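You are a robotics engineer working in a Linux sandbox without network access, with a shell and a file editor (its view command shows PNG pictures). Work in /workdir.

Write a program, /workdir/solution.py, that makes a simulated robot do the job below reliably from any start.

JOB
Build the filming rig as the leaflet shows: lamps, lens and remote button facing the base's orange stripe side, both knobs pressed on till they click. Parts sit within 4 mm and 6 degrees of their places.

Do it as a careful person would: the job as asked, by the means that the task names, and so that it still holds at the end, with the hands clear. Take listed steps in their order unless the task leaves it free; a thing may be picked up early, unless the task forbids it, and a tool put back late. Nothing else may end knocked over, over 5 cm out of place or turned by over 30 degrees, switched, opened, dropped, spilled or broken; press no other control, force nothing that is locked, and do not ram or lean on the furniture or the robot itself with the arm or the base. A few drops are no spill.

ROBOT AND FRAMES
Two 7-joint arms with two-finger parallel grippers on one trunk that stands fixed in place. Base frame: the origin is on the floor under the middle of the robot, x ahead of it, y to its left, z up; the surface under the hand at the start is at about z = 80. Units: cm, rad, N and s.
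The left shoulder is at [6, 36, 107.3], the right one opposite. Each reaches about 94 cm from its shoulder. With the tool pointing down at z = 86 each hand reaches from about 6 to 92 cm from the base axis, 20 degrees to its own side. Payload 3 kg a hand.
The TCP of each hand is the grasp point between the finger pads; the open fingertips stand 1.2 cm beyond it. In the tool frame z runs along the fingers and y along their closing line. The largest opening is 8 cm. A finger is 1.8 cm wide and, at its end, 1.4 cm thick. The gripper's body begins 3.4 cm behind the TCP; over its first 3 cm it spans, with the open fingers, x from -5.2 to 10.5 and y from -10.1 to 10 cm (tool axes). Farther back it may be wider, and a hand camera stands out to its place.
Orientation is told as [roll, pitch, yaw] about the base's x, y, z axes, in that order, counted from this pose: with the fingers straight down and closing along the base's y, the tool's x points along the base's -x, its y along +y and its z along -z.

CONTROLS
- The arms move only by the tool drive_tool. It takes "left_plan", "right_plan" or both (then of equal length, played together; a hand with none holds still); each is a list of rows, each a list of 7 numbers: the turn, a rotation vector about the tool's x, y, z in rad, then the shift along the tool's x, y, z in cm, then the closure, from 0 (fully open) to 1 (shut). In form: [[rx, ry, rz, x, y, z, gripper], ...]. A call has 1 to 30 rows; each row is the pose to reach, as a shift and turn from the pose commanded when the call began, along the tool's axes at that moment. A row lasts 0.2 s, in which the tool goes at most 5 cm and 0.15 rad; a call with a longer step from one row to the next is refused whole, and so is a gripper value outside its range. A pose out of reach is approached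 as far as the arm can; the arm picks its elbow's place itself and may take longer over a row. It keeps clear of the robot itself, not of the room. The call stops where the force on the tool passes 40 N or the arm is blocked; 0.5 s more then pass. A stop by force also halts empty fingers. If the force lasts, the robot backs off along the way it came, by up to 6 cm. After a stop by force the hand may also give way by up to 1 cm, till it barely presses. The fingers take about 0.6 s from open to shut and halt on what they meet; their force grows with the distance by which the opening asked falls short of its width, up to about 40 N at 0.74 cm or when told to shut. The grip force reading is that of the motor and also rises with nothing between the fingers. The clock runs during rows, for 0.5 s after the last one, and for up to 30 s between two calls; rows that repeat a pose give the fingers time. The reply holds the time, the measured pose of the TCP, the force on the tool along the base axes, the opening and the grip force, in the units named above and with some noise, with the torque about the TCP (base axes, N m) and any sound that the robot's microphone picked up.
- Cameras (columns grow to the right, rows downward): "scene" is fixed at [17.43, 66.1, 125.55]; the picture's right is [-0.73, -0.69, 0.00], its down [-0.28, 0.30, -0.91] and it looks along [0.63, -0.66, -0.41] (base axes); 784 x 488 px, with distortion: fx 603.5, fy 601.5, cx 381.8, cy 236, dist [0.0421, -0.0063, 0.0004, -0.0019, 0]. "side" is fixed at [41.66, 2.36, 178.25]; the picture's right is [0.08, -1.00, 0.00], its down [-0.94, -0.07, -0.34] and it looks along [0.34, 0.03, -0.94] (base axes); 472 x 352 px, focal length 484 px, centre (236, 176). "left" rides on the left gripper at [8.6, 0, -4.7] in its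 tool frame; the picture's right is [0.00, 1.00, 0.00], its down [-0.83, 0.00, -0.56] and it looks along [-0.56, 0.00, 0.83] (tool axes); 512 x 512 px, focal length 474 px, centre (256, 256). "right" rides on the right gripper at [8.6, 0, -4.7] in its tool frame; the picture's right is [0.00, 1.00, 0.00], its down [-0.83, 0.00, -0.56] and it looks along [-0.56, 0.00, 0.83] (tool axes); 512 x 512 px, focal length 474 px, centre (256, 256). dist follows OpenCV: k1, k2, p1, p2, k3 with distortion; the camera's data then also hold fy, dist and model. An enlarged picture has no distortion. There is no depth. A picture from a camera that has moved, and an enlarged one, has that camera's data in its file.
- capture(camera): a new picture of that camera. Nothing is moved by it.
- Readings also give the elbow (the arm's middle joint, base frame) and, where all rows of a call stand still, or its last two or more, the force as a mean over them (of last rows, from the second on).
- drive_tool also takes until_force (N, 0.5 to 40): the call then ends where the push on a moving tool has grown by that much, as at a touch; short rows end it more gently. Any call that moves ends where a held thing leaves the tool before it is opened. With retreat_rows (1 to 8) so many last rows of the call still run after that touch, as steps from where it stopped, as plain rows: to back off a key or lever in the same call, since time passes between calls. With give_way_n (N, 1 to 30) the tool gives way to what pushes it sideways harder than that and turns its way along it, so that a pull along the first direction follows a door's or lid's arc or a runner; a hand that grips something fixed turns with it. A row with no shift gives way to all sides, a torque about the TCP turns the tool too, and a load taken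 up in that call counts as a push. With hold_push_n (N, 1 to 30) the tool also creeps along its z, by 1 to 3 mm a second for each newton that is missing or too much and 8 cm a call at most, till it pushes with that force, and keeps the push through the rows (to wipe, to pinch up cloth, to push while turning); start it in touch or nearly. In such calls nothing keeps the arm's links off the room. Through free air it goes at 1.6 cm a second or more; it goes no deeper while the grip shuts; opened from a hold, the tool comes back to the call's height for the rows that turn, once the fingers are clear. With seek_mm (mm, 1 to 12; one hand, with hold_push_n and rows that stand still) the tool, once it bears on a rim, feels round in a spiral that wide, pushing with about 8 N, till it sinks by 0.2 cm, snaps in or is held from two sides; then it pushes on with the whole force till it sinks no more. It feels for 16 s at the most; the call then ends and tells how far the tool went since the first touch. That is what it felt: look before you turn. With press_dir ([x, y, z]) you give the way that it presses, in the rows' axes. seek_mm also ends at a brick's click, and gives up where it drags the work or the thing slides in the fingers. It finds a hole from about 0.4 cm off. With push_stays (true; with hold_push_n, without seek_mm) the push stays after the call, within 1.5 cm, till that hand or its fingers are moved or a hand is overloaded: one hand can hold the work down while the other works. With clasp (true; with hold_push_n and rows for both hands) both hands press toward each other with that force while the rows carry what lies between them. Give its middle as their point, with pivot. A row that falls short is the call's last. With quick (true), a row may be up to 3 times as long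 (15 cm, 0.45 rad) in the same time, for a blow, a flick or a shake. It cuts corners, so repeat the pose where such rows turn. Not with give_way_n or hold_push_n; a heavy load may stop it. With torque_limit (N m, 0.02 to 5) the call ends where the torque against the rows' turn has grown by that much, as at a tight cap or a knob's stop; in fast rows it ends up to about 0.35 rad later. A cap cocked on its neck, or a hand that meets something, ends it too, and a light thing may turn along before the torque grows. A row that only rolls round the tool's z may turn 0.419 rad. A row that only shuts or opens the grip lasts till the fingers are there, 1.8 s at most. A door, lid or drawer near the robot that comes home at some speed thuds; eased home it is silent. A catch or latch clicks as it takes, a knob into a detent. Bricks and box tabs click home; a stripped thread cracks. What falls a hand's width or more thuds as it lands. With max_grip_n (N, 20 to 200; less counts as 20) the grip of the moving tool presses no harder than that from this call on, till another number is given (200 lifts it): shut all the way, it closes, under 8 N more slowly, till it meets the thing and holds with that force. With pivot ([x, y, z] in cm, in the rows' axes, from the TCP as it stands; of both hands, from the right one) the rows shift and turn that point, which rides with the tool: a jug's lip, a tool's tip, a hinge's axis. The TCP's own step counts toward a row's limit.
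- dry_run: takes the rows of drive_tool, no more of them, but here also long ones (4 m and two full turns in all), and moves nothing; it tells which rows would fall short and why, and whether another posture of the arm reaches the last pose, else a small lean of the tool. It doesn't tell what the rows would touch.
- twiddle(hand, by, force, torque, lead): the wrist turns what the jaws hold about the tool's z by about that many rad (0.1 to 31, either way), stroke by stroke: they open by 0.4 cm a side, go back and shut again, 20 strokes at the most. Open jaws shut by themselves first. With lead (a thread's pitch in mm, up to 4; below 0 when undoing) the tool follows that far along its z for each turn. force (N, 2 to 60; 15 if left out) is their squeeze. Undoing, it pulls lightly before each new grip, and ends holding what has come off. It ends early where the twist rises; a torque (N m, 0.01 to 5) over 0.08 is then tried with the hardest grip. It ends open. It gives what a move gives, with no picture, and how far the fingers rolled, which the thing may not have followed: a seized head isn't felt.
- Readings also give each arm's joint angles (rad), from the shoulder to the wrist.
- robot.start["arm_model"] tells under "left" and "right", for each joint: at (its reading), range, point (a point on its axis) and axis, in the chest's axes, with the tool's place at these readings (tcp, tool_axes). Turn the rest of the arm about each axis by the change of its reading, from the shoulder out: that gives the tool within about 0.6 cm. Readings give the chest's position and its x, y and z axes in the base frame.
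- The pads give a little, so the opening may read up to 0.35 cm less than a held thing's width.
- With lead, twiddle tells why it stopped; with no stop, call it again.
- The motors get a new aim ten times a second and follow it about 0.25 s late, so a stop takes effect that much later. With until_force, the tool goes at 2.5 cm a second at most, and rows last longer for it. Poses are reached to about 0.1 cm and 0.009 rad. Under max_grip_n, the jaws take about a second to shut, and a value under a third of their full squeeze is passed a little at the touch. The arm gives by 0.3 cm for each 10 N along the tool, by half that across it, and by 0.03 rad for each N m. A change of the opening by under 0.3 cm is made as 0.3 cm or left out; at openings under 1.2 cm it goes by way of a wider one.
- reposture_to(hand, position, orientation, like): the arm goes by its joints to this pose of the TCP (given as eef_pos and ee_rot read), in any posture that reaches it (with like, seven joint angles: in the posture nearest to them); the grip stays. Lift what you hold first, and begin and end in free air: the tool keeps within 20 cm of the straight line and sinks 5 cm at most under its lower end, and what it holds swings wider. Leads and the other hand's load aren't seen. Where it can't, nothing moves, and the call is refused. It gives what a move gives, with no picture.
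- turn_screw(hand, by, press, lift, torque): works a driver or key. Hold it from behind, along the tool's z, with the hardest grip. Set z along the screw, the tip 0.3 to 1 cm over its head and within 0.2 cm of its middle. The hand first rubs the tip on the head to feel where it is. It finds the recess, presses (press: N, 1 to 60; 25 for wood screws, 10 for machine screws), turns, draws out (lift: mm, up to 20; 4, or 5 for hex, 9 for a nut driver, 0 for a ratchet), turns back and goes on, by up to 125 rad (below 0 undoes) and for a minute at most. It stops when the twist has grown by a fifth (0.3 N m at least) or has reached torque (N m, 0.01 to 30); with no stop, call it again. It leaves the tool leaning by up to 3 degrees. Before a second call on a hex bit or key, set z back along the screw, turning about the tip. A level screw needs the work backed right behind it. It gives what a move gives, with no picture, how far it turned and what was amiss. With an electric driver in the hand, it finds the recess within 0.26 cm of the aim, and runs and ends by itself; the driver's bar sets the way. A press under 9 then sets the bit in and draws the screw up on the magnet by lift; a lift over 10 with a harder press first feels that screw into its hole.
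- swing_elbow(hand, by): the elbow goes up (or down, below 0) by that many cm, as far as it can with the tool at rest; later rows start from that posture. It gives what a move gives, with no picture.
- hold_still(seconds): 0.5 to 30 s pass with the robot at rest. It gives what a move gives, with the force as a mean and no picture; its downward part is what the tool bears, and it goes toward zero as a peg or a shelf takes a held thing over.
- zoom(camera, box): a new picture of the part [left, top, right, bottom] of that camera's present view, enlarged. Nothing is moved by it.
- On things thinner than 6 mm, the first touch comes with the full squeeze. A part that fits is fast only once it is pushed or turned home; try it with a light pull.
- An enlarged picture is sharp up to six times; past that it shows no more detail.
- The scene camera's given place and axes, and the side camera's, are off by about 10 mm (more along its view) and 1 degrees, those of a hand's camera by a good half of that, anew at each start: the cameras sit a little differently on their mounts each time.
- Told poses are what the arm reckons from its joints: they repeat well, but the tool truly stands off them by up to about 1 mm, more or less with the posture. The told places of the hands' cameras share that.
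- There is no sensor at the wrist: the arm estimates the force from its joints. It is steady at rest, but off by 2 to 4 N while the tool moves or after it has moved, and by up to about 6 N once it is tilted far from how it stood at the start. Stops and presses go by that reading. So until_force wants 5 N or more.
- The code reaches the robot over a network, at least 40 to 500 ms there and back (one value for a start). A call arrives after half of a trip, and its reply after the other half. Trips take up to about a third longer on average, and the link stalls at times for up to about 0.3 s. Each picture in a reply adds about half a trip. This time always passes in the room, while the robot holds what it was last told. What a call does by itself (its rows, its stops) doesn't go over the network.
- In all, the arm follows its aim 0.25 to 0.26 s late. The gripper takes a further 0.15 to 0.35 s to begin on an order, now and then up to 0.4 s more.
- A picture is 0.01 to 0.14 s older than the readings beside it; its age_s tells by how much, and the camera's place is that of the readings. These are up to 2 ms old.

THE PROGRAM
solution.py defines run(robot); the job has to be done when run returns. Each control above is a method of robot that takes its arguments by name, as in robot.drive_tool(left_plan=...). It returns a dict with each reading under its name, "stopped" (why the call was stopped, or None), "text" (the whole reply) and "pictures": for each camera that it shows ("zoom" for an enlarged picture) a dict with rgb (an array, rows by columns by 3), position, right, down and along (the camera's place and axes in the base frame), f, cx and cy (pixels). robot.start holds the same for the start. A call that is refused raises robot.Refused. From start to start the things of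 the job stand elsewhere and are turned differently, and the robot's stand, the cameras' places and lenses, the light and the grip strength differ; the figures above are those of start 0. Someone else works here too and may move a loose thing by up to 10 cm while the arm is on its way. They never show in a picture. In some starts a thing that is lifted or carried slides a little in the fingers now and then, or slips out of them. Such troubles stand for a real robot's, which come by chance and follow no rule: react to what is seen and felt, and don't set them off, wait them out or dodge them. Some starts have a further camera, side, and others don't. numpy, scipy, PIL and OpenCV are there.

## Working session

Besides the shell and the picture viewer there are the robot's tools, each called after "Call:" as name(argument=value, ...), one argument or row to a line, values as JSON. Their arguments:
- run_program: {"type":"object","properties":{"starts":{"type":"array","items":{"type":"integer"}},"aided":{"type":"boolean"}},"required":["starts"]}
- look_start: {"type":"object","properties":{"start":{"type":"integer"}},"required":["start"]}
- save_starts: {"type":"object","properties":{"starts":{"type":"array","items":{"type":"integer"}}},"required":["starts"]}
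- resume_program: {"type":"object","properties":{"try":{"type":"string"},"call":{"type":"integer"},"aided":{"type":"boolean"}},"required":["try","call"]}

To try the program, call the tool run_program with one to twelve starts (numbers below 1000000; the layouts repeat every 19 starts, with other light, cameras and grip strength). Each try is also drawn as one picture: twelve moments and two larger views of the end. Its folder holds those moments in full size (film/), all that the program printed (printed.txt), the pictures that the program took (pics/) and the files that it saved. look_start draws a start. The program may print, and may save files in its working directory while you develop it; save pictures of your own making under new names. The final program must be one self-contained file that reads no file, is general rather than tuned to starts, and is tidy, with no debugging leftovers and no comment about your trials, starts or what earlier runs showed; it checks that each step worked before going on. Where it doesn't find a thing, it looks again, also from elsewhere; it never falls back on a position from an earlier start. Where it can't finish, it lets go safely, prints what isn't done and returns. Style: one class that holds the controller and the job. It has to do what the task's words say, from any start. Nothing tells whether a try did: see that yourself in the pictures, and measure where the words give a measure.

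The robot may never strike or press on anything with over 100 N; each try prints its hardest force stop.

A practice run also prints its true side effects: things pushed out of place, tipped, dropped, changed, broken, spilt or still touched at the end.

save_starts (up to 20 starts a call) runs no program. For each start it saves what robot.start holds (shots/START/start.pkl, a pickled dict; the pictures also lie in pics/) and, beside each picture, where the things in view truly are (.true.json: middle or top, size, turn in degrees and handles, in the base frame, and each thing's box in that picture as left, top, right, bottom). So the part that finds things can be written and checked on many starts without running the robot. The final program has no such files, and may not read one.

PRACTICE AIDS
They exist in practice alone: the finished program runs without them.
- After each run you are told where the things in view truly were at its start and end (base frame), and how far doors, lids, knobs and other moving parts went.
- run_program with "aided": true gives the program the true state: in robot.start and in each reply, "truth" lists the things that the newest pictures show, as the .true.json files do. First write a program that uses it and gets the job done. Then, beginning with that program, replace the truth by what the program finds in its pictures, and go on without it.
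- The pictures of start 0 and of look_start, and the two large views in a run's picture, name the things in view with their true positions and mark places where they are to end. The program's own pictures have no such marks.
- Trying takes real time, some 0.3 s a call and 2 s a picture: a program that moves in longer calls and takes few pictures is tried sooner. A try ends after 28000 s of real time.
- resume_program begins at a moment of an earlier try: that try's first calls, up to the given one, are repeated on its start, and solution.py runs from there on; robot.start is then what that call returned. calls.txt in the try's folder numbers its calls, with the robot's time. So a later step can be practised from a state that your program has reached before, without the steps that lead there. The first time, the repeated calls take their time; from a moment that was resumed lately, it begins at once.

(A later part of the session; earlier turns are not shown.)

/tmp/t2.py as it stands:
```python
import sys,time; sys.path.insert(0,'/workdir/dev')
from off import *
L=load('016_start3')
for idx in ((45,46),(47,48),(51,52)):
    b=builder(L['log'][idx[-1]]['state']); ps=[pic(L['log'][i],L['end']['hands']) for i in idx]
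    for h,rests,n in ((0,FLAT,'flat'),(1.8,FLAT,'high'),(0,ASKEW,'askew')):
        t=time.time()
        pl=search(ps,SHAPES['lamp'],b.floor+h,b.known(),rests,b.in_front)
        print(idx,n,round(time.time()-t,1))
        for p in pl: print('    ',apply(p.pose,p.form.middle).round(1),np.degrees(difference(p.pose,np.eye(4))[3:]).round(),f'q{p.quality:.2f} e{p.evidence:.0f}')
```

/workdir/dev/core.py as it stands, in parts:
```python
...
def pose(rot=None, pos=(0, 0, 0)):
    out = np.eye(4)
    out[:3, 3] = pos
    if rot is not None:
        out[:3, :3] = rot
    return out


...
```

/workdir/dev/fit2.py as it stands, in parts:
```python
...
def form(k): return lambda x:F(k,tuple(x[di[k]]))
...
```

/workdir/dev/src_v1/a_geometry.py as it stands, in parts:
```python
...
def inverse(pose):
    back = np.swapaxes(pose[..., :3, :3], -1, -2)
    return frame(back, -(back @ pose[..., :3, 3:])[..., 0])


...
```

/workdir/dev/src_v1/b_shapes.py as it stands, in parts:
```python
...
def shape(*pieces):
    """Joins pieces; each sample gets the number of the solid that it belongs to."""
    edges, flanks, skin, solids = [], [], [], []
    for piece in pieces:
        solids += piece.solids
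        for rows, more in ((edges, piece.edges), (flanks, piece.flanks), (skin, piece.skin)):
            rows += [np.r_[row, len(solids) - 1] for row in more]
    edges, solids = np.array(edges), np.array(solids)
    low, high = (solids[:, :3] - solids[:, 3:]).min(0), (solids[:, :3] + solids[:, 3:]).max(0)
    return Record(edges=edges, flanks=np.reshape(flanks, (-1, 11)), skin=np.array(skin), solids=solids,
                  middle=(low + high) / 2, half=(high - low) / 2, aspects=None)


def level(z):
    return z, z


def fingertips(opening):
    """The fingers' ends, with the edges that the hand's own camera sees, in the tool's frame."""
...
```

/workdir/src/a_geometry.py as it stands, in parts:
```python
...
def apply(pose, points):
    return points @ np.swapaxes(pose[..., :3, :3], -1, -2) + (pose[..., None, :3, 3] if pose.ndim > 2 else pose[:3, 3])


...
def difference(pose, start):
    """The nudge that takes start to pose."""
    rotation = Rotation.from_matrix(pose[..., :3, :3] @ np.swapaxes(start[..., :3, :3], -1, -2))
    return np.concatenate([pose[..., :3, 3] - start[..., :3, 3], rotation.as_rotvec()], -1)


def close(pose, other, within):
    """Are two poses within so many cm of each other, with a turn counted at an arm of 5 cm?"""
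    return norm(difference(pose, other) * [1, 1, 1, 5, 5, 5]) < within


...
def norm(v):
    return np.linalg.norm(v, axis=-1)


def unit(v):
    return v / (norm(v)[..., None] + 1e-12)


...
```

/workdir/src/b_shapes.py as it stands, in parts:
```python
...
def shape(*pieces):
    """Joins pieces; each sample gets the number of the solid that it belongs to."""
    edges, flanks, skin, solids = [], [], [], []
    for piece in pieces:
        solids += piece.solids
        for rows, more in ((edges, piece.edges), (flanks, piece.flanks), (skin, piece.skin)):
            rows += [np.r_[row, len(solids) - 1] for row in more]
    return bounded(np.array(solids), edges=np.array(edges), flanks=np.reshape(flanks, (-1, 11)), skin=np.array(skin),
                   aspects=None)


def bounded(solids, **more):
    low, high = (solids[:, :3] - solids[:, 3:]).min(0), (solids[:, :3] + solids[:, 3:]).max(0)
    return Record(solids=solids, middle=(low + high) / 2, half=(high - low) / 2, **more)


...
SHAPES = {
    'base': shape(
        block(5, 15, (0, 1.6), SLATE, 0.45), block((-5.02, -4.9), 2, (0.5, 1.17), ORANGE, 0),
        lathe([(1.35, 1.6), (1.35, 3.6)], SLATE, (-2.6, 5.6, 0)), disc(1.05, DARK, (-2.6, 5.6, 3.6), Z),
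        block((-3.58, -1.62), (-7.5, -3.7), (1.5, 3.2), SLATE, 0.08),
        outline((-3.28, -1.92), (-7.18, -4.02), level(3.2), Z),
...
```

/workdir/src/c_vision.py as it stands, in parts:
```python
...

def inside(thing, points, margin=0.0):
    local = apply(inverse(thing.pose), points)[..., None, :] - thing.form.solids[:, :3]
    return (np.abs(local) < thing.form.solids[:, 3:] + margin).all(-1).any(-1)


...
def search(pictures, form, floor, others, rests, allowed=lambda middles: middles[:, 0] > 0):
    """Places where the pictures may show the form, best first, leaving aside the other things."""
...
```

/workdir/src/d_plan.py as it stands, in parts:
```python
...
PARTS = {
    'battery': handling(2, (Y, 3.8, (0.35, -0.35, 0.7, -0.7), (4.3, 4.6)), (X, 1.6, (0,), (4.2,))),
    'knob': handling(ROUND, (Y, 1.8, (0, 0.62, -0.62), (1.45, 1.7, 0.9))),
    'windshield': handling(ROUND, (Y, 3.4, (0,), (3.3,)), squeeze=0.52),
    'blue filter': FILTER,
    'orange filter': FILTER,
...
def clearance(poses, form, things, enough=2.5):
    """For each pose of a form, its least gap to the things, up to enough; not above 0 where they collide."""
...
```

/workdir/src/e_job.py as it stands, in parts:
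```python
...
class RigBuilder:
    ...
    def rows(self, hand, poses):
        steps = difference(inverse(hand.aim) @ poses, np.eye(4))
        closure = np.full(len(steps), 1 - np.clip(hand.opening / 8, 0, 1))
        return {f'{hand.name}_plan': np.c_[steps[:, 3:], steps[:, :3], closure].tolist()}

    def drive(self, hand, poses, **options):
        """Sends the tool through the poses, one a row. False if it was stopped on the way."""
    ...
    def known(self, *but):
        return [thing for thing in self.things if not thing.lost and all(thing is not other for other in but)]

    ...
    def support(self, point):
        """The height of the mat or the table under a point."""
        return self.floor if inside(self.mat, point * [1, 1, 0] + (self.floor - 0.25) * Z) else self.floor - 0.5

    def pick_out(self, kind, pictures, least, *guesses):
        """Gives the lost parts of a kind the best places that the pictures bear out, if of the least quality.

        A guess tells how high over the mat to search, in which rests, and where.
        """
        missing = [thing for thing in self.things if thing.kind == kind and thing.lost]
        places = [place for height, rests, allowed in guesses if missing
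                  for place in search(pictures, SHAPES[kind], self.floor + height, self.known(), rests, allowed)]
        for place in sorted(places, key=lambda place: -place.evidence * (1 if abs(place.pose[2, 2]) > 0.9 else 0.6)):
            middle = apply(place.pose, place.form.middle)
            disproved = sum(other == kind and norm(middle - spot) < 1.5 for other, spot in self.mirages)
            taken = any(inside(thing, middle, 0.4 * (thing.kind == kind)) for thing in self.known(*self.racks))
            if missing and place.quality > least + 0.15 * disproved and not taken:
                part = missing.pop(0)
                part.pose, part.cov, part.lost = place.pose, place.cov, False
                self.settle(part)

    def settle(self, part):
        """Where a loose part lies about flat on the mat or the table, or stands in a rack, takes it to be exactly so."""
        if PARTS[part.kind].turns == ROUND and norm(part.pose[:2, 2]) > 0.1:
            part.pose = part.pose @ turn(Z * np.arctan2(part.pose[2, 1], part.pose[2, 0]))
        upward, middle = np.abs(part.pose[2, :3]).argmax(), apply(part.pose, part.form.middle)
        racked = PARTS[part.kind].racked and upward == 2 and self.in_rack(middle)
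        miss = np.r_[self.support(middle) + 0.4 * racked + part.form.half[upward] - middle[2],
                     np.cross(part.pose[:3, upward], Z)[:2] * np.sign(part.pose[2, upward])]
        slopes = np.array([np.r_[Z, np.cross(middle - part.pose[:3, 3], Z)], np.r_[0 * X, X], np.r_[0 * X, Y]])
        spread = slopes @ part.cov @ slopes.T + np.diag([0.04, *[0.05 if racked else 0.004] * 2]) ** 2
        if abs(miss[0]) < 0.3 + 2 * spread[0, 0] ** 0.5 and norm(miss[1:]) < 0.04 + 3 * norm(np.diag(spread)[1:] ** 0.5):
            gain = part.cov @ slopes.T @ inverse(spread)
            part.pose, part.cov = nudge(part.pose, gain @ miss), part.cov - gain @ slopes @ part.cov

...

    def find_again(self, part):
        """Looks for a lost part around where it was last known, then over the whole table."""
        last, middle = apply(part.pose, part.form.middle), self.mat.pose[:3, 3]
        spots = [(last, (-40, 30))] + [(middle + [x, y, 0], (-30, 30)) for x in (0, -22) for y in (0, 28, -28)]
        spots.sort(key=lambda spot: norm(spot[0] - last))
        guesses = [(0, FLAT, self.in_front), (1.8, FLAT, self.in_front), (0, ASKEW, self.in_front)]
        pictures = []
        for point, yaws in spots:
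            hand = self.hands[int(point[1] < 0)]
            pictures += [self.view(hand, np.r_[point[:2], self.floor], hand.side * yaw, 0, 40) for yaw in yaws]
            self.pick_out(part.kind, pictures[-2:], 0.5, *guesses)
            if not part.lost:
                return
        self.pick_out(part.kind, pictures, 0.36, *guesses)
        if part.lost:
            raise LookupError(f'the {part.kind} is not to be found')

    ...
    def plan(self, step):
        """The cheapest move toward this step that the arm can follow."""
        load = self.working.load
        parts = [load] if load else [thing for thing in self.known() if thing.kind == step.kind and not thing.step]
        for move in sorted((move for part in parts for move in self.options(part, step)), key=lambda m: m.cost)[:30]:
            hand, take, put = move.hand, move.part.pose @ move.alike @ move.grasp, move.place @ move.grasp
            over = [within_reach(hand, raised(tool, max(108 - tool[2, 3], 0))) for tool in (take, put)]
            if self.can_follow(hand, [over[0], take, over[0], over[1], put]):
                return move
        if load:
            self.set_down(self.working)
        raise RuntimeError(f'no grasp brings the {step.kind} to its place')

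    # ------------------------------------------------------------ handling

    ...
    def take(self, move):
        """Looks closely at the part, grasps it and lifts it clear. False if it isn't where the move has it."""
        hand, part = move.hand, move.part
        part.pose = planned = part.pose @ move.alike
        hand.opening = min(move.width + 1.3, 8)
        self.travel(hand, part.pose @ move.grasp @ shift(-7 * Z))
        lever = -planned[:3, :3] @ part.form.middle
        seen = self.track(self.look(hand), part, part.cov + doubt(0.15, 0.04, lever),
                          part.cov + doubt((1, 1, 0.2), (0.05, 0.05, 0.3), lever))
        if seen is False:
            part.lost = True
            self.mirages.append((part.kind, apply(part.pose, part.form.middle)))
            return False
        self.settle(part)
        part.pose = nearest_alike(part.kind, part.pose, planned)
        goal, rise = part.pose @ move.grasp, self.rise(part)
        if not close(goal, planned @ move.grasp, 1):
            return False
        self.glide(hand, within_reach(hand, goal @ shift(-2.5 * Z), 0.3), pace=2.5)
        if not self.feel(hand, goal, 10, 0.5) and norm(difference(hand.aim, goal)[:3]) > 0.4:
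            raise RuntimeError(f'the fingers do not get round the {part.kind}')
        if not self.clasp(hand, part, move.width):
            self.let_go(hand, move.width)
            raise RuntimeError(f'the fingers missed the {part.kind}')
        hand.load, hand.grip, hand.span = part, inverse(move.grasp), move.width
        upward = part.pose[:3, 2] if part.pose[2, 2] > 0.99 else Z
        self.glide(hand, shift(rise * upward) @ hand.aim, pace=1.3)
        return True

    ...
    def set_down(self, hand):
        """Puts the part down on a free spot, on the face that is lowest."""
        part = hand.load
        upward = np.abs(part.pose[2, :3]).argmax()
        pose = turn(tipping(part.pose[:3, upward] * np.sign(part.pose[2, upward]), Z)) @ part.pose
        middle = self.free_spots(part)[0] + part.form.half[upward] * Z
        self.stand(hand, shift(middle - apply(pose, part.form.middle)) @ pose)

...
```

View /tmp/a.png

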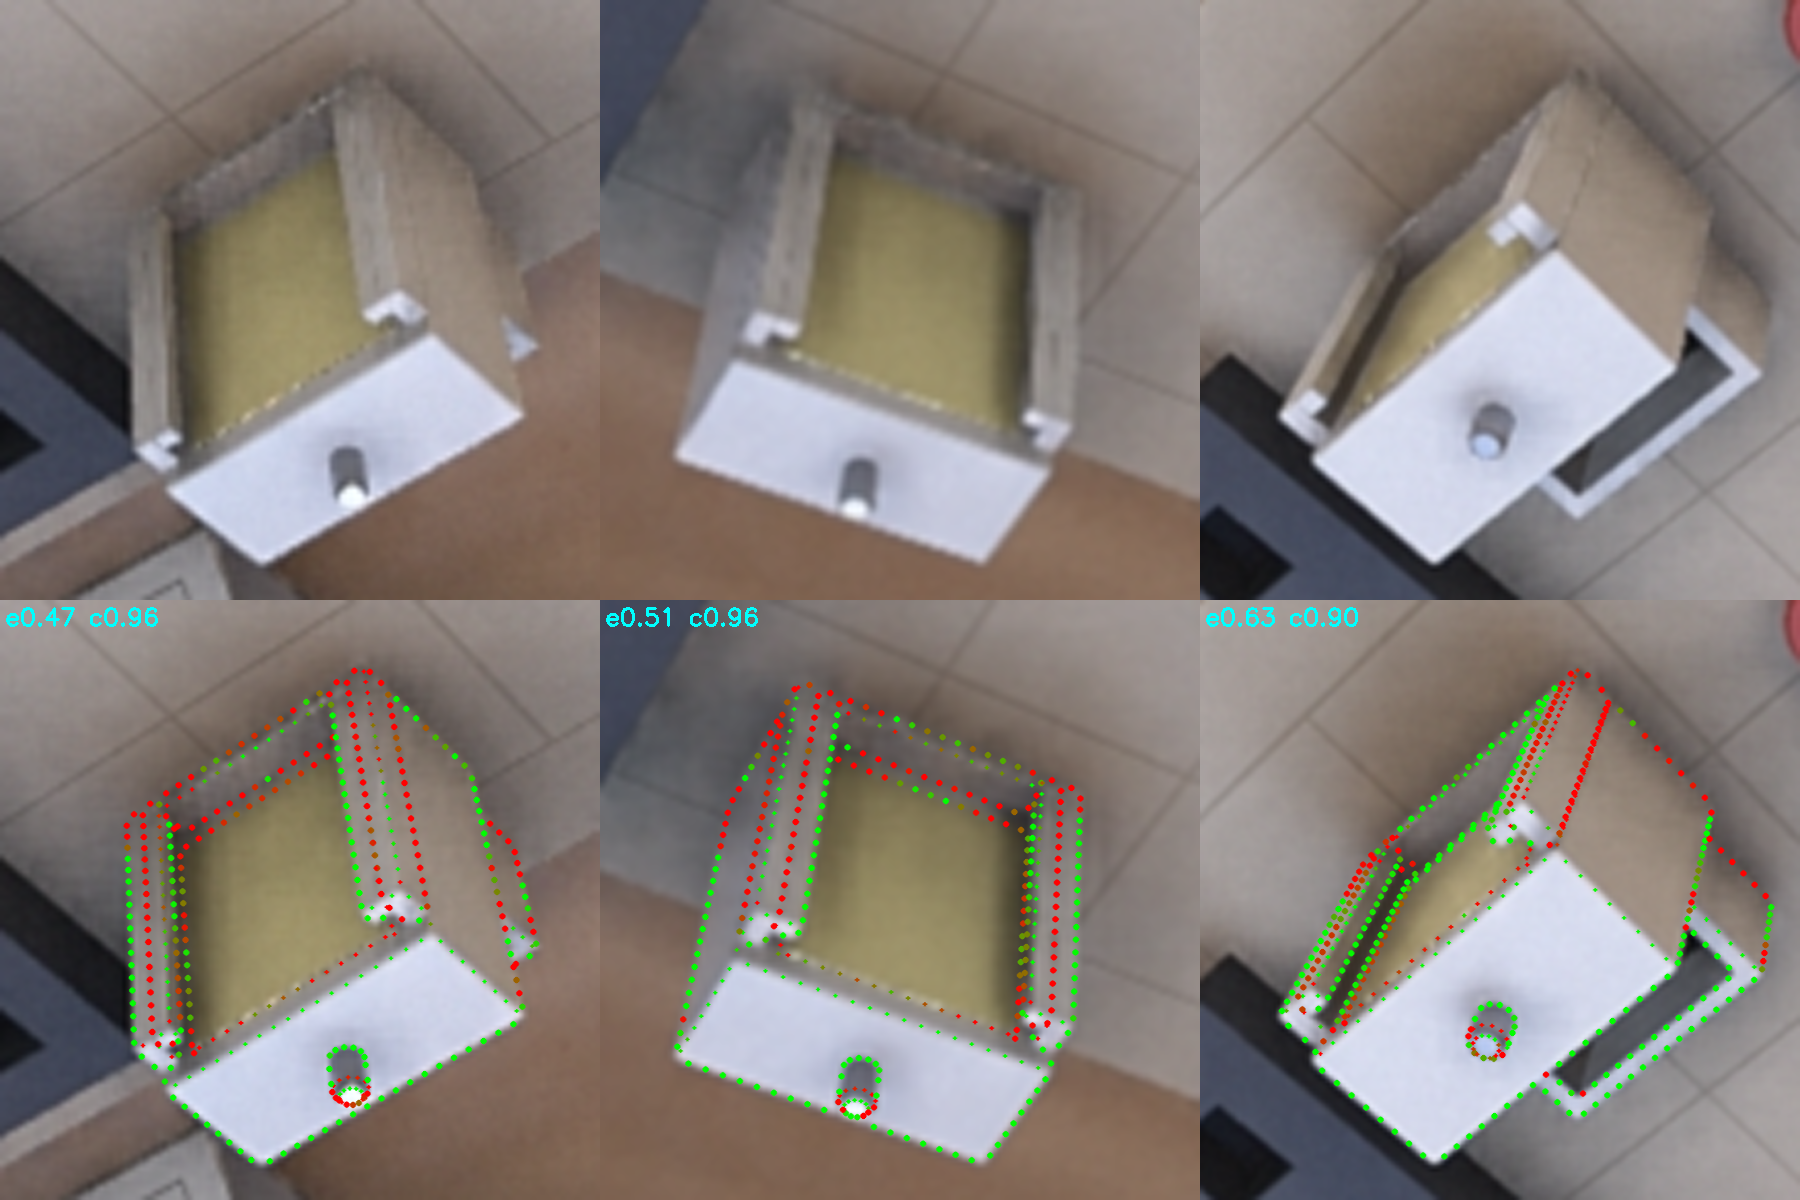

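```bash
cd /workdir && python3 - <<'E'
def rep(a,b,cnt=1):
    global s
    assert s.count(a)==cnt,(a,s.count(a))
    s=s.replace(a,b)
p='src/b_shapes.py'; s=open(p).read()
rep('''    """Joins pieces; each sample gets the number of the solid that it belongs to."""''','''    """Joins pieces, leaving out the seams between flush blocks; each sample gets the number of its solid."""''')
rep('''    return bounded(np.array(solids), edges=np.array(edges), flanks=np.reshape(flanks, (-1, 11)), skin=np.array(skin),
                   aspects=None)
''','''    edges, solids = np.array(edges), np.array(solids)
    a, b, bevel = edges[:, 6:9], edges[:, 9:12], edges[:, 12:13]
    past_a, past_b, past_both = (within(solids, edges[:, :3] + bevel * (a + b) + 0.05 * way)
                                 for way in (a - b, b - a, a + b))
    seam = (past_a | past_b) & ~past_both & (bevel[:, 0] > 0)
    return bounded(solids, edges=edges[~seam], flanks=np.reshape(flanks, (-1, 11)), skin=np.array(skin), aspects=None)


def within(solids, points):
    return (np.abs(points[..., None, :] - solids[:, :3]) < solids[:, 3:]).all(-1).any(-1)
''')
open(p,'w').write(s)
p='src/c_vision.py'; s=open(p).read()
rep('''def inside(thing, points, margin=0.0):
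    local = apply(inverse(thing.pose), points)[..., None, :] - thing.form.solids[:, :3]
    return (np.abs(local) < thing.form.solids[:, 3:] + margin).all(-1).any(-1)
''','''def inside(thing, points):
    return within(thing.form.solids, apply(inverse(thing.pose), points))
''')
open(p,'w').write(s)
p='src/a_geometry.py'; s=open(p).read()
rep('''def close(pose, other, within):''','''def close(pose, other, limit):''')
rep('''[1, 1, 1, 5, 5, 5]) < within''','''[1, 1, 1, 5, 5, 5]) < limit''')
open(p,'w').write(s)
p='src/e_job.py'; s=open(p).read()
rep('''        steps = difference(inverse(hand.aim) @ poses, np.eye(4))
''','''        steps = difference(inverse(hand.aim) @ poses, np.eye(4))
        for before, turned in zip(steps[:, 3:], steps[1:, 3:]):
            if norm(turned - before) > np.pi:
                turned -= 2 * np.pi * unit(turned)
''')
a=s.index("        missing = [thing for thing in self.things if thing.kind == kind and thing.lost]"); b=s.index("    def settle(self, part):")
s=s[:a]+'''        missing = [thing for thing in self.things if thing.kind == kind and thing.lost]
        places = [place for height, rests, allowed in guesses if missing
                  for place in search(pictures, SHAPES[kind], self.floor + height, self.known(), rests, allowed)]
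        for place in sorted(places, key=lambda place: -place.evidence * (1 if abs(place.pose[2, 2]) > 0.9 else 0.6)):
            place.kind, middle = kind, apply(place.pose, place.form.middle)
            disproved = sum(other == kind and norm(middle - spot) < 1.5 for other, spot in self.mirages)
            self.settle(place)
            if missing and place.quality > least + 0.15 * disproved and self.could_rest(place):
                part = missing.pop(0)
                part.pose, part.cov, part.lost = place.pose, place.cov, False

    def could_rest(self, part):
        """Does a part, so placed, lie on the mat or the table or lean on something, and pass through nothing?"""
        middle, solid = apply(part.pose, part.form.middle), self.known(*self.racks * PARTS[part.kind].racked)
        low = middle[2] - self.support(middle) < part.form.half[np.abs(part.pose[2, :3]).argmax()] + 0.8
        return clearance(part.pose[None], part.form, solid) > -0.7 and (
            low or clearance(part.pose[None], part.form, self.known()) < 0.4)

'''+s[b:]
rep('''        if load:
            self.set_down(self.working)
        raise''','''        if load:
            self.set_down(self.working)
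        for part in parts * (not load):
            self.disprove(part)
        raise''')
rep('''            part.lost = True
            self.mirages.append((part.kind, apply(part.pose, part.form.middle)))
            return False
''','''            self.disprove(part)
            return False
''')
rep('''    def find_again(self, part):''','''    def disprove(self, part):
        part.lost = True
        self.mirages.append((part.kind, apply(part.pose, part.form.middle)))

    def find_again(self, part):''')
open(p,'w').write(s)
E
OMP_NUM_THREADS=1 python3 /tmp/t2.py | head -50; python3 - <<'E'
import re,glob
for f in sorted(glob.glob('/workdir/runs/016*/trace.txt')):
    J={'l':[],'r':[]}
    for l in open(f):
        m=re.search(r'\] (drive|repos) (\w) .* j \[(.*?)\]',l)
        if m: J[m[2]].append(eval(m[3]))
    import numpy as np
    for h in J: print(f[-20:-10],h,np.min(J[h],0),np.max(J[h],0))
E
grep -E "PLAN|repos|EXC" runs/016_start4/trace.txt | cut -c1-160; grep BIG runs/016_start[024]/trace.txt | head
```

```text
(45, 46) flat 2.1
     [76.8 33.2 84.1] [-0. -1.  1.] q0.56 e166
     [83.7  8.7 84. ] [-0.  0. 43.] q0.24 e-2
     [86.6 14.1 84.4] [-7. -1. 67.] q0.19 e-13
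     [85.9 17.9 83.7] [ 43. 172.   3.] q0.21 e-13
(45, 46) high 2.3
     [76.3 33.4 84.5] [0. 0. 2.] q0.33 e31
     [82.  10.4 85.9] [ 8. -2. 43.] q0.25 e2
     [85.1 18.7 85.3] [103. -22. 113.] q0.27 e1
     [84.  19.2 86. ] [-0.  5. 64.] q0.23 e-13
     [85.5 21.4 85.7] [  0.  -3. 168.] q0.22 e-18
     [56.7 24.9 86. ] [ 0. -3. 90.] q0.20 e-34
(45, 46) askew 2.2
     [81.9  6.5 85.7] [ -62.   12. -147.] q0.47 e43
     [80.1 22.4 85.7] [ -58.   19. -133.] q0.37 e41
     [80.2 21.  84.4] [-157.   -6.  -64.] q0.37 e38
     [84.8 10.9 84.4] [ 38. -63.  63.] q0.29 e9
     [72.3 26.6 85. ] [-25. 130.  43.] q0.23 e-18
     [72.5 31.2 85.1] [ 35. 120. -53.] q0.23 e-19
(47, 48) flat 2.5
     [76.8 33.2 84.1] [-0. -1.  1.] q0.56 e168
     [76.8 33.2 84.1] [-0. -1.  1.] q0.56 e167
     [83.  22.4 83.2] [ 77. -65.  67.] q0.35 e33
     [53.3 38.  83.5] [118.  -6. 130.] q0.29 e7
     [52.5 36.2 83.7] [93. -3.  2.] q0.27 e0
     [57.4 25.8 83.1] [-64. -74. -76.] q0.19 e-30
(47, 48) high 2.5
     [76.7 33.1 84.1] [-0. -0.  1.] q0.53 e149
     [74.1 33.  84.5] [  -4.  127. -120.] q0.29 e5
     [84.5 18.5 85.4] [113. -21. 103.] q0.28 e4
     [83.  22.1 84.8] [ 70. -71.  66.] q0.26 e-4
     [75.4 33.2 85.3] [7. 2. 5.] q0.27 e-4
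     [60.4 24.9 85.9] [-2. -5. 89.] q0.23 e-14
(47, 48) askew 2.3
     [76.8 33.2 84.1] [-0. -1.  1.] q0.56 e167
     [76.7 33.1 84.1] [-0. -0.  1.] q0.54 e154
     [78.8 21.8 85.7] [-22. -45.  -9.] q0.33 e34
     [85.6 18.4 84.2] [-95. -73. -91.] q0.34 e19
     [82.6 11.8 85.1] [ -9. -91. 111.] q0.34 e16
     [74.1 34.  85.1] [-102.  -28.  -31.] q0.28 e1
(51, 52) flat 2.6
     [88.3 -1.6 83.5] [  -1. -125. -126.] q0.34 e28
     [85.1 11.5 82.9] [ 70. -66.  71.] q0.29 e7
     [85.  22.3 83.4] [ 96. -57.  84.] q0.27 e6
     [87.6  4.8 83.4] [ 79. -69.  76.] q0.23 e-17
     [84.4  5.9 83.6] [-57. -69. -69.] q0.23 e-18
     [81.8 -2.  83.4] [ -18. -178.    5.] q0.21 e-18
(51, 52) high 2.6
     [84.7  8.7 85.7] [  10. -120. -128.] q0.30 e11
     [82.   7.9 85.6] [-58. -67. -61.] q0.29 e2
016_start0 l [-0.6 -0.7 -0.2  0.8 -0.7  0.2 -1.2] [0.5 1.2 0.7 2.5 0.2 1.7 1.6]
016_start0 r [-0.4 -0.7 -0.2  0.8 -0.4  0.7 -1. ] [0.6 1.  0.6 2.5 0.2 1.5 1.5]
016_start2 l [-0.6 -0.7 -0.1  0.7 -0.9  0.3 -1.1] [0.4 1.2 0.9 2.5 0.2 1.7 1.6]
016_start2 r [-0.3 -0.7 -0.3  0.7 -0.3  0.8 -1. ] [0.6 1.  0.4 2.5 0.2 1.5 1.5]
016_start3 l [-0.7 -1.1  0.   0.9 -0.5  0.5 -1.3] [0.3 0.9 1.  2.8 0.5 1.6 1.8]
016_start3 r [-0.6 -0.7 -0.2  1.1 -0.5  0.6 -1.1] [0.5 0.9 0.6 2.5 0.2 1.5 1.7]
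016_start4 l [-0.4 -0.7 -0.3  0.8 -0.4  0.1 -1.2] [0.6 1.  0.6 2.5 0.2 1.6 1.5]
016_start4 r [-0.5 -0.7 -2.5  0.7 -0.4  0.2 -2. ] [2.4 1.4 0.6 2.7 1.8 1.5 1.6]
[  81.3 c28] PLAN microphone left cost 0.6 w1.8  [0.  0.  5.9] [-0.  1.] -23 5.3 -> [ 0. -0.] -30 12.0 cpu 0.5
[ 111.2 c44] PLAN remote right cost 1.1 w3  [0.  0.  4.2] [-0. -1.] 0 19.8 -> [ 0. -0.] 0 7.8 cpu 0.2
[ 134.6 c59] PLAN windshield right cost 0.9 w3.4  [0.  0.  3.3] [ 4. -6.] 37 9.3 -> [-0. -7.] 0 3.7 cpu 0.2
[ 166.8 c75] PLAN right post left cost 0.8 w1.58  [0.  0.  9.3] [ 0. -7.] 0 25.7 -> [-0. -7.] 0 2.7 cpu 0.6
[ 191.6 c90] PLAN short post left cost 1.0 w1.58  [0.  0.  5.9] [-1. -7.] -2 19.7 -> [-7. -0.] -90 6.8 cpu 0.5
[ 219.2 c105] PLAN left post left cost 0.5 w1.58  [0.  0.  9.3] [ 0. -0.] 1 11.4 -> [-0.  0.] 0 9.4 cpu 0.3
[ 244.5 c120] PLAN cradle left cost 1.1 w6.2  [0.  0.  3.4] [0. 0.] 0 4.6 -> [-0. -0.] -1 5.7 cpu 0.6
[ 276.8 c136] PLAN camera right cost 1.7 w5.38  [0.  0.  3.4] [-0. -7.] 0 17.9 -> [-0. -7.] -1 3.0 cpu 0.4
[ 307.4 c152] PLAN right lamp left cost 0.9 w5.6  [0. 0. 5.] [ 0. -7.] 0 26.7 -> [ 0. -7.] 1 2.3 cpu 0.9
[ 334.3 c167] PLAN left lamp left cost 0.5 w5.6  [0. 0. 5.] [ 0. -0.] 0 14.3 -> [-0. -0.] 0 9.3 cpu 0.4
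[ 376.2 c183] PLAN right battery right cost 1.5 w3.8  [0.7 0.  4.3] [ 0. -0.] 72 29.7 -> [-0.  0.] 1 3.0 cpu 9.6
[ 403.1 c198] PLAN left battery right cost 8.0 w3.8 STATION [52.  5. 80.] [0.7 0.  4.3] [ 16. -18.] 41 39.8 -> [-47. -47.] 135 15.6 cpu 9.3
[ 444.6 c214] PLAN left battery left cost 1.2 w3.8  [0.7 0.  4.3] [ 0. -0.] -45 24.6 -> [-0.  0.] 0 6.2 cpu 0.6
[ 478.8 c232] repos r 0 {'hand': 'right', 'position': [40.0, -45.0, 114.0], 'orientation': [0, 0, 0], 'like': [0.168, 0.044, 0.082, 1.892, -0.005, 1.204, 0.25]}
[ 484.4 c233] PLAN orange filter right cost 5.0 w0.3  [ 0.  -0.8  7.9] [34.  2.] 89 8.4 -> [34. -0.] 90 2.5 cpu 1.4
[ 512.8 c248] PLAN blue filter right cost 2.2 w0.3  [0.  0.  7.9] [0. 4.] 89 11.4 -> [-0.  0.] 91 6.3 cpu 0.5
[ 548.9 c264] PLAN right knob left cost 2.6 w1.8  [0.62 0.   1.7 ] [  3. -15.] 12 27.9 -> [ -0. -13.] 0 2.6 cpu 1.6
[ 567.7 c275] PLAN right knob left cost 1.7 w1.8  [0.442 0.013 1.815] [  0. -12.] 0 1.9 -> [  0. -24.] 0 5.8 cpu 0.2
[ 571.3 c278] PLAN right knob left cost 1.6 w1.8  [0.7   0.013 1.49 ] [ -0. -24.] 0 4.7 -> [  0. -12.] 0 2.1 cpu 0.2
[ 588.9 c288] PLAN left knob left cost 1.7 w1.8  [0.  0.  1.7] [ 0. -0.] -8 18.0 -> [-0.  1.] 0 7.7 cpu 0.6
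runs/016_start4/trace.txt:[ 594.9 c290]   trk knob True err [ -6.38  46.97 -16.69] tilt 3/0 BIG
runs/016_start4/trace.txt:[ 604.5 c296]   trk knob True err [-0.2  21.95  5.34] tilt 3/1 BIG
runs/016_start4/trace.txt:[ 609.3 c298]   trk knob True err [ 0.13 21.89  1.84] tilt 3/3 BIG
runs/016_start4/trace.txt:[ 619.5 c303]   trk knob True err [ 0.07 21.97 -0.03] tilt 3/3 BIG
runs/016_start4/trace.txt:[ 627.9 c307]   trk battery None err [ 0.44 -0.23 -0.37] tilt 3/7 BIG
```

```bash
cd /workdir && n=$(grep -n "PLAN right knob" runs/016_start4/trace.txt | head -1 | cut -d: -f1); sed -n "$n,\$p" runs/016_start4/trace.txt | sed 's/ j \[.*\]//' | cut -c1-150 | grep -v " base "
```

```text
[ 548.9 c264] PLAN right knob left cost 2.6 w1.8  [0.62 0.   1.7 ] [  3. -15.] 12 27.9 -> [ -0. -13.] 0 2.6 cpu 1.6
[ 548.9 c265] drive l 10  [61.32, 40.82, 88.84] F [-0.2, 1.0, -1.6] w 3.06 
[ 552.6 c266] picture 71
[ 552.6 c266]   obs knob q0.94 s1.00 d[0.06 0.06 0.04] [ 0.1 -0.3 -0. ] sd[0.1  0.02 0.09]
[ 552.6 c266]   trk knob True err [ 0.14 -0.01  0.03] tilt 0/0
[ 552.6 c267] drive l 2  [62.47, 40.95, 84.48] F [2.6, 1.8, -0.1] w 3.06 
[ 554.5 c268] drive l 6 {'until_force': 10} [63.09, 41.15, 82.07] F [-0.4, 0.6, 1.2] w 3.06 
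[ 556.5 c269] drive l 1  [63.08, 41.14, 82.07] F [-0.5, 0.6, 1.1] w 1.66 
[ 557.8 c270] drive l 2  [63.05, 41.13, 84.62] F [1.5, 0.3, 1.1] w 1.66 
[ 558.9 c270] < take True
[ 558.9 c271] drive l 19  [75.53, -6.06, 104.11] F [0.1, 1.0, 1.0] w 1.66 
[ 563.4 c272] picture 72
[ 563.4 c272]   obs knob q0.75 s0.79 d[-0.02 -0.02  0.19] [-0.1  0.2  0.1] sd[0.09 0.02 0.03]
[ 563.4 c272]   trk knob True err [ 0.18  0.01 -0.05] tilt 3/2
[ 563.4 c272]   obs lamp q0.69 s0.74 d[-0.01  0.03 -0.07] [0.1 1.1 0. ] sd[0.03 0.01 0.04]
[ 563.4 c272]   obs lamp q0.70 s0.73 d[-0.    0.03 -0.1 ] [0.1 1.3 0. ] sd[0.04 0.01 0.05]
[ 563.4 c272]   trk lamp True err [ 0.07 -0.02  0.03] tilt 3/3
[ 563.4 c273] drive l 10 {'until_force': 10} [75.56, -5.99, 100.44] F [1.2, 0.0, 0.9] w 1.66 
[ 567.7 c274] picture 73
[ 567.7 c274]   obs knob q0.59 s0.67 d[-0.03 -0.    0.01] [0. 0. 0.] sd[0.09 0.02 0.03]
[ 567.7 c274]   obs knob q0.69 s0.59 d[-0.19  0.01 -0.15] [ 0.  12.4  0.1] sd[0.24 0.02 0.08]
[ 567.7 c274]   obs knob q0.59 s0.70 d[-0.1   0.    0.04] [ 0.   0.1 -0. ] sd[0.15 0.02 0.05]
[ 567.7 c274]   trk knob True err [ 0.14 -0.02 -0.23] tilt 4/16
[ 567.7 c274]   obs lamp q0.78 s0.69 d[0.09 0.01 0.02] [-0.   0.2 -0.1] sd[0.03 0.01 0.03]
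[ 567.7 c274]   trk lamp True err [ 0.06 -0.01  0.01] tilt 3/4
[ 567.7 c274] < insert False
[ 567.7 c275] PLAN right knob left cost 1.7 w1.8  [0.442 0.013 1.815] [  0. -12.] 0 1.9 -> [  0. -24.] 0 5.8 cpu 0.2
[ 567.7 c276] drive l 4  [75.65, -6.0, 104.25] F [0.8, 0.5, 0.3] w 1.66 
[ 571.3 c277] picture 74
[ 571.3 c277]   obs knob q0.63 s0.82 d[0.02 0.01 0.03] [ 0.   0.2 -0. ] sd[0.11 0.02 0.02]
[ 571.3 c277]   obs knob q0.70 s0.84 d[ 0.09 -0.    0.2 ] [ -0.  -12.3   0. ] sd[0.15 0.02 0.02]
[ 571.3 c277]   obs knob q0.74 s0.86 d[0.09 0.   0.2 ] [  0.  -12.4   0. ] sd[0.15 0.02 0.02]
[ 571.3 c277]   trk knob True err [ 0.09 -0.03  0.04] tilt 8/9
[ 571.3 c277]   obs lamp q0.79 s0.47 d[ 0.03 -0.    0.  ] [-0.  -0.   0.1] sd[0.04 0.02 0.03]
[ 571.3 c277]   trk lamp True err [ 0.09 -0.01  0.01] tilt 3/4
[ 571.3 c277] < insert False
[ 571.3 c278] PLAN right knob left cost 1.6 w1.8  [0.7   0.013 1.49 ] [ -0. -24.] 0 4.7 -> [  0. -12.] 0 2.1 cpu 0.2
[ 571.3 c279] drive l 4  [75.91, -6.01, 103.95] F [1.2, 1.2, 0.2] w 1.66 
[ 574.5 c280] picture 75
[ 574.5 c280]   obs knob q0.60 s0.81 d[-0.01 -0.    0.01] [ 0. -0.  0.] sd[0.09 0.02 0.03]
[ 574.5 c280]   obs knob q0.60 s0.81 d[-0.03  0.    0.01] [ 0. -0. -0.] sd[0.13 0.02 0.05]
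[ 574.5 c280]   obs knob q0.60 s0.81 d[-0.04 -0.    0.01] [-0.  0.  0.] sd[0.13 0.02 0.05]
[ 574.5 c280]   trk knob True err [ 0.06 -0.02  0.03] tilt 4/3
[ 574.5 c280]   obs lamp q0.71 s0.70 d[-0.01 -0.   -0.01] [-0. -0. -0.] sd[0.03 0.01 0.04]
[ 574.5 c280]   trk lamp True err [ 0.09 -0.01  0.01] tilt 3/4
[ 574.5 c281] drive l 10 {'until_force': 10} [75.7, -5.96, 100.38] F [0.9, -1.3, 2.1] w 1.66 
[ 578.7 c282] picture 76
[ 578.7 c282]   obs knob q0.56 s0.72 d[-0.01  0.    0.  ] [ 0.   0.1 -0. ] sd[0.09 0.02 0.04]
[ 578.7 c282]   obs knob q0.58 s0.72 d[-0.02  0.    0.01] [ 0.   0.1 -0. ] sd[0.15 0.02 0.06]
[ 578.7 c282]   obs knob q0.65 s0.63 d[-0.12  0.   -0.18] [ 0.  12.8  0. ] sd[0.24 0.02 0.08]
[ 578.7 c282]   trk knob True err [ 0.11 -0.07 -0.04] tilt 4/4
[ 578.7 c282]   obs lamp q0.76 s0.69 d[ 0.    0.01 -0.01] [ 0. -0. -0.] sd[0.03 0.01 0.03]
[ 578.7 c282]   trk lamp True err [ 0.08 -0.   -0.01] tilt 3/3
[ 578.7 c283] drive l 9 {'until_force': 8} [75.64, -6.01, 98.75] F [0.4, 0.6, 2.8] w 1.66 stopped in row 9 (left hand): the force on the too
[ 582.9 c283] < insert True
[ 582.9 c284] drive l 10 {'until_force': 28} [75.62, -6.09, 98.55] F [0.6, -0.4, 22.8] w 1.66  heard: snap
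[ 585.6 c284] < press_knob 
[ 585.6 c285] drive l 1  [75.64, -6.1, 98.51] F [0.1, 0.9, 1.3] w 2.96 
[ 587.0 c286] drive l 6  [74.13, -6.04, 105.31] F [1.0, 1.1, 0.5] w 2.96 
[ 588.9 c287] picture 77
[ 588.9 c287]   obs knob q0.50 s0.49 d[ 0.02 -0.02  0.03] [ 0.1 -0.1 -0. ] sd[0.07 0.03 0.06]
[ 588.9 c287]   obs knob q0.50 s0.50 d[ 0.02 -0.02  0.03] [-0.  -0.3  0. ] sd[0.21 0.05 0.18]
[ 588.9 c287]   trk knob True err [ 0.06 -0.04 -0.02] tilt 3/3
[ 588.9 c287] DONE right knob [ 0.02 -0.02  0.03] [ 0.1 -0.1 -0. ] abs [74.86 -6.04 97.88] [0.1 3.4 0.1]
[ 588.9 c288] PLAN left knob left cost 1.7 w1.8  [0.  0.  1.7] [ 0. -0.] -8 18.0 -> [-0.  1.] 0 7.7 cpu 0.6
[ 588.9 c289] drive l 18  [68.22, 40.96, 89.19] F [-0.4, 2.9, 2.9] w 2.96 
[ 594.9 c290] picture 78
[ 594.9 c290]   obs knob q0.95 s1.00 d[0.04 0.01 0.01] [-0.  -0.5 -0. ] sd[0.08 0.02 0.11]
[ 594.9 c290]   trk knob True err [ -6.38  46.97 -16.69] tilt 3/0 BIG
[ 594.9 c291] drive l 2  [68.4, 40.94, 84.69] F [0.9, 2.3, 1.3] w 2.96 
[ 596.7 c292] drive l 6 {'until_force': 10} [68.4, 40.91, 82.23] F [0.1, 2.8, -0.2] w 2.96 
[ 598.6 c293] drive l 1  [68.41, 40.91, 82.22] F [-0.1, 2.7, -0.3] w 1.67 
[ 599.9 c294] drive l 2  [68.41, 40.92, 84.63] F [0.2, 1.3, 0.5] w 1.67 
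[ 601.0 c294] < take True
[ 601.0 c295] drive l 14  [74.58, 15.96, 104.14] F [0.7, 2.3, -0.3] w 1.67 
[ 604.5 c296] picture 79
[ 604.5 c296]   obs knob q0.52 s0.49 d[ 0.03 -0.    0.05] [ 0.  0. -0.] sd[0.08 0.02 0.06]
[ 604.5 c296]   obs knob q0.52 s0.49 d[ 0.01 -0.    0.07] [ 0.  -0.3  0. ] sd[0.18 0.02 0.16]
[ 604.5 c296]   obs knob q0.52 s0.49 d[ 0.01 -0.    0.07] [ 0.  -0.3  0. ] sd[0.18 0.02 0.16]
[ 604.5 c296]   trk knob True err [-0.2  21.95  5.34] tilt 3/1 BIG
[ 604.5 c296]   obs lamp q0.62 s0.78 d[ 0.05 -0.    0.02] [0.1 2.1 0.4] sd[0.03 0.01 0.04]
[ 604.5 c296]   obs lamp q0.62 s0.78 d[ 0.07 -0.   -0.01] [0.1 2.2 0.4] sd[0.04 0.01 0.06]
[ 604.5 c296]   trk lamp True err [ 0.09 -0.08  0.05] tilt 3/3
[ 604.5 c297] drive l 10 {'until_force': 10} [74.99, 15.92, 100.67] F [-0.7, 1.2, 1.0] w 1.67 
[ 609.3 c298] picture 80
[ 609.3 c298]   obs knob q0.55 s0.49 d[ 0. -0.  0.] [-0.  -0.1 -0. ] sd[0.08 0.02 0.07]
[ 609.3 c298]   obs knob q0.54 s0.49 d[-0.02 -0.    0.02] [-0.  -0.4  0. ] sd[0.17 0.02 0.17]
[ 609.3 c298]   obs knob q0.54 s0.49 d[-0.02 -0.    0.02] [-0.  -0.4  0. ] sd[0.17 0.02 0.17]
[ 609.3 c298]   trk knob True err [ 0.13 21.89  1.84] tilt 3/3 BIG
[ 609.3 c298]   obs lamp q0.71 s0.70 d[-0.01  0.01 -0.03] [0.  0.2 0.2] sd[0.03 0.01 0.04]
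[ 609.3 c298]   trk lamp True err [ 0.07 -0.08 -0.01] tilt 3/4
[ 609.3 c299] drive l 9 {'until_force': 8} [74.91, 15.93, 98.87] F [0.7, 2.3, 3.7] w 1.67 stopped in row 9 (left hand): the force on the too
[ 613.5 c299] < insert True
[ 613.5 c300] drive l 10 {'until_force': 28} [74.93, 15.91, 98.65] F [0.7, 3.0, 26.4] w 1.67  heard: snap
[ 616.2 c300] < press_knob 
[ 616.2 c301] drive l 1  [74.89, 15.92, 98.59] F [1.6, 0.9, -1.8] w 2.97 
[ 617.6 c302] drive l 6  [75.15, 15.98, 105.56] F [1.0, 2.3, -1.2] w 2.97 
[ 619.5 c303] picture 81
[ 619.5 c303]   obs knob q0.93 s0.66 d[-0.    0.04 -0.01] [-0.3 -0.4  0. ] sd[0.06 0.03 0.08]
[ 619.5 c303]   trk knob True err [ 0.07 21.97 -0.03] tilt 3/3 BIG
[ 619.5 c303] DONE left knob [-0.    0.04 -0.01] [-0.3 -0.4  0. ] abs [74.87 15.97 97.87] [-0.3  3.1 -0.1]
[ 619.5 c304] drive l 10  [64.55, 18.16, 113.5] F [-1.2, 1.3, 0.3] w 8.0 
[ 623.3 c305] picture 82
[ 623.3 c306] drive l 16  [65.52, -9.1, 113.55] F [0.8, 0.8, -2.2] w 8.0 
[ 627.9 c307] picture 83
[ 627.9 c307]   obs remote q0.80 s0.75 d[ 0.01 -0.05  0.06] [ 0.1  0.9 -0.8] sd[0.05 0.08 0.08]
[ 627.9 c307]   trk remote True err [ 0.04 -0.06 -0.03] tilt 0/0
[ 627.9 c307]   obs remote q0.86 s0.75 d[-0.04  0.04  0.03] [-0.  -0.4  0.9] sd[0.05 0.07 0.09]
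[ 627.9 c307]   trk remote True err [-0.01 -0.02 -0.  ] tilt 0/0
[ 627.9 c307]   obs windshield q0.99 s1.00 d[ 0.01 -0.04  0.07] [0.6 1.1 0. ] sd[0.04 0.05 0.08]
[ 627.9 c307]   trk windshield True err [ 0.13 -0.08 -0.09] tilt 0/1
[ 627.9 c307]   obs windshield q0.98 s1.00 d[-0.09 -0.    0.02] [-0.4 -0.2  0. ] sd[0.03 0.06 0.07]
[ 627.9 c307]   trk windshield True err [ 0.04 -0.06 -0.07] tilt 0/0
[ 627.9 c307]   obs cradle q0.72 s0.56 d[ 0.04 -0.07  0.03] [0.3 0.5 0.2] sd[0.04 0.06 0.08]
[ 627.9 c307]   trk cradle True err [ 0.15 -0.11 -0.08] tilt 0/0
[ 627.9 c307]   obs cradle q0.66 s0.59 d[-0.06  0.07  0.  ] [-0.5 -0.4 -0.6] sd[0.04 0.06 0.08]
[ 627.9 c307]   obs cradle q0.64 s0.54 d[-0.    0.18 -0.12] [ 0.2 -0.4 -0.3] sd[0.11 0.15 0.23]
[ 627.9 c307]   trk cradle True err [ 0.08 -0.03 -0.08] tilt 0/0
[ 627.9 c307]   obs camera q0.81 s0.78 d[ 0.05 -0.03  0.05] [0.7 0.4 0.5] sd[0.05 0.06 0.07]
[ 627.9 c307]   trk camera True err [ 0.08 -0.06 -0.06] tilt 0/1
[ 627.9 c307]   obs camera q0.80 s0.83 d[-0.02  0.02 -0.04] [-0.7 -0.5 -0.7] sd[0.05 0.07 0.07]
[ 627.9 c307]   trk camera True err [ 0.05 -0.02 -0.1 ] tilt 0/1
[ 627.9 c307]   obs lamp q0.54 s0.70 d[ 0.04 -0.01  0.09] [0.1 0.2 0.2] sd[0.04 0.07 0.05]
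[ 627.9 c307]   obs lamp q0.55 s0.70 d[-0.01  0.07  0.18] [-0.2  0.1  0.2] sd[0.06 0.13 0.1 ]
[ 627.9 c307]   trk lamp True err [ 0.11 -0.03 -0.02] tilt 3/4
[ 627.9 c307]   obs lamp q0.52 s0.74 d[-0.04 -0.05 -0.02] [-0.4 -0.1 -0.5] sd[0.04 0.03 0.07]
[ 627.9 c307]   obs lamp q0.49 s0.75 d[-0.07 -0.07  0.02] [-0.4 -0.1 -0.6] sd[0.06 0.04 0.1 ]
[ 627.9 c307]   trk lamp True err [ 0.07 -0.07 -0.04] tilt 3/4
[ 627.9 c307]   obs lamp q0.55 s0.74 d[ 0.06 -0.01  0.05] [0.2 0.1 0.1] sd[0.04 0.03 0.06]
[ 627.9 c307]   obs lamp q0.55 s0.74 d[0.05 0.   0.08] [0.2 0.  0.1] sd[0.07 0.04 0.1 ]
[ 627.9 c307]   trk lamp True err [ 0.13 -0.07 -0.05] tilt 3/4
[ 627.9 c307]   obs lamp q0.50 s0.68 d[ 0.02 -0.02 -0.05] [-0.2 -0.  -2.9] sd[0.04 0.07 0.06]
[ 627.9 c307]   obs lamp q0.43 s0.72 d[-0.1  -0.12  0.06] [-0.1 -0.3 -0.9] sd[0.06 0.13 0.11]
[ 627.9 c307]   trk lamp True err [ 0.14 -0.13 -0.1 ] tilt 3/4
[ 627.9 c307]   obs battery q0.92 s0.27 d[-0.01  0.01 -0.01] [-0.1  0.1  0.2] sd[0.07 0.08 0.07]
[ 627.9 c307]   trk battery True err [ 0.06 -0.1  -0.05] tilt 3/4
[ 627.9 c307]   obs battery q0.85 s0.12 d[0. 0. 0.] [-0.3  0.1  0.2] sd[0.08 0.08 0.09]
[ 627.9 c307]   trk battery None err [ 0.06 -0.1  -0.05] tilt 3/4
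[ 627.9 c307]   obs battery q0.57 s0.12 d[-0.05 -0.   -0.04] [-0.1 -0.8  0.1] sd[0.08 0.08 0.09]
[ 627.9 c307]   trk battery None err [ 0.44 -0.23 -0.37] tilt 3/7 BIG
[ 627.9 c307]   obs battery q0.34 s0.27 d[-0.11  0.02 -0.07] [-1.1 -1.6  0.8] sd[0.08 0.09 0.08]
[ 627.9 c307]   obs battery q0.91 s0.27 d[-0.27  0.17  0.24] [-1.2 -3.2  1.5] sd[0.17 0.26 0.19]
[ 627.9 c307]   trk battery True err [ 0.02 -0.01 -0.11] tilt 3/4
[ 627.9 c307]   obs orange filter q0.58 s0.59 d[ 0.05 -0.02  0.01] [-0.3 -2.1  1.7] sd[0.05 0.08 0.08]
[ 627.9 c307]   obs orange filter q0.57 s0.41 d[ 0.03 -0.07 -0.19] [ 0.4 -0.9  2.6] sd[0.16 0.2  0.27]
[ 627.9 c307]   trk orange filter True err [ 0.11 -0.13 -0.08] tilt 4/4
[ 627.9 c307]   obs orange filter q0.52 s0.57 d[-0.11  0.01 -0.04] [-0.5  0.1  0.9] sd[0.05 0.09 0.07]
[ 627.9 c307]   obs orange filter q0.49 s0.83 d[-0.22  0.05  0.01] [-0.4 -0.6 -9.2] sd[0.11 0.25 0.19]
[ 627.9 c307]   trk orange filter True err [ 0.01 -0.08 -0.12] tilt 4/4
[ 627.9 c307]   obs blue filter q0.45 s0.61 d[-0.03 -0.02  0.01] [ 0.2 -0.8 -0.2] sd[0.05 0.09 0.07]
[ 627.9 c307]   obs blue filter q0.44 s0.60 d[-0.03 -0.03  0.02] [-0.  -0.9 -0.1] sd[0.1  0.28 0.19]
[ 627.9 c307]   trk blue filter True err [ 0.05 -0.06 -0.01] tilt 5/5
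[ 627.9 c307]   obs blue filter q0.63 s0.60 d[-0.03  0.   -0.02] [ 0.  -0.4  0.3] sd[0.05 0.07 0.08]
[ 627.9 c307]   obs blue filter q0.60 s0.40 d[-0.01  0.06 -0.2 ] [-0.3  0.6  0.2] sd[0.16 0.18 0.26]
[ 627.9 c307]   trk blue filter True err [-0.01 -0.06 -0.03] tilt 5/4
[ 627.9 c307] INSPECTED open [] lost []
[ 627.9 c308] drive l 16  [39.88, 45.03, 114.03] F [0.1, 1.1, -1.8] w 8.0 
```

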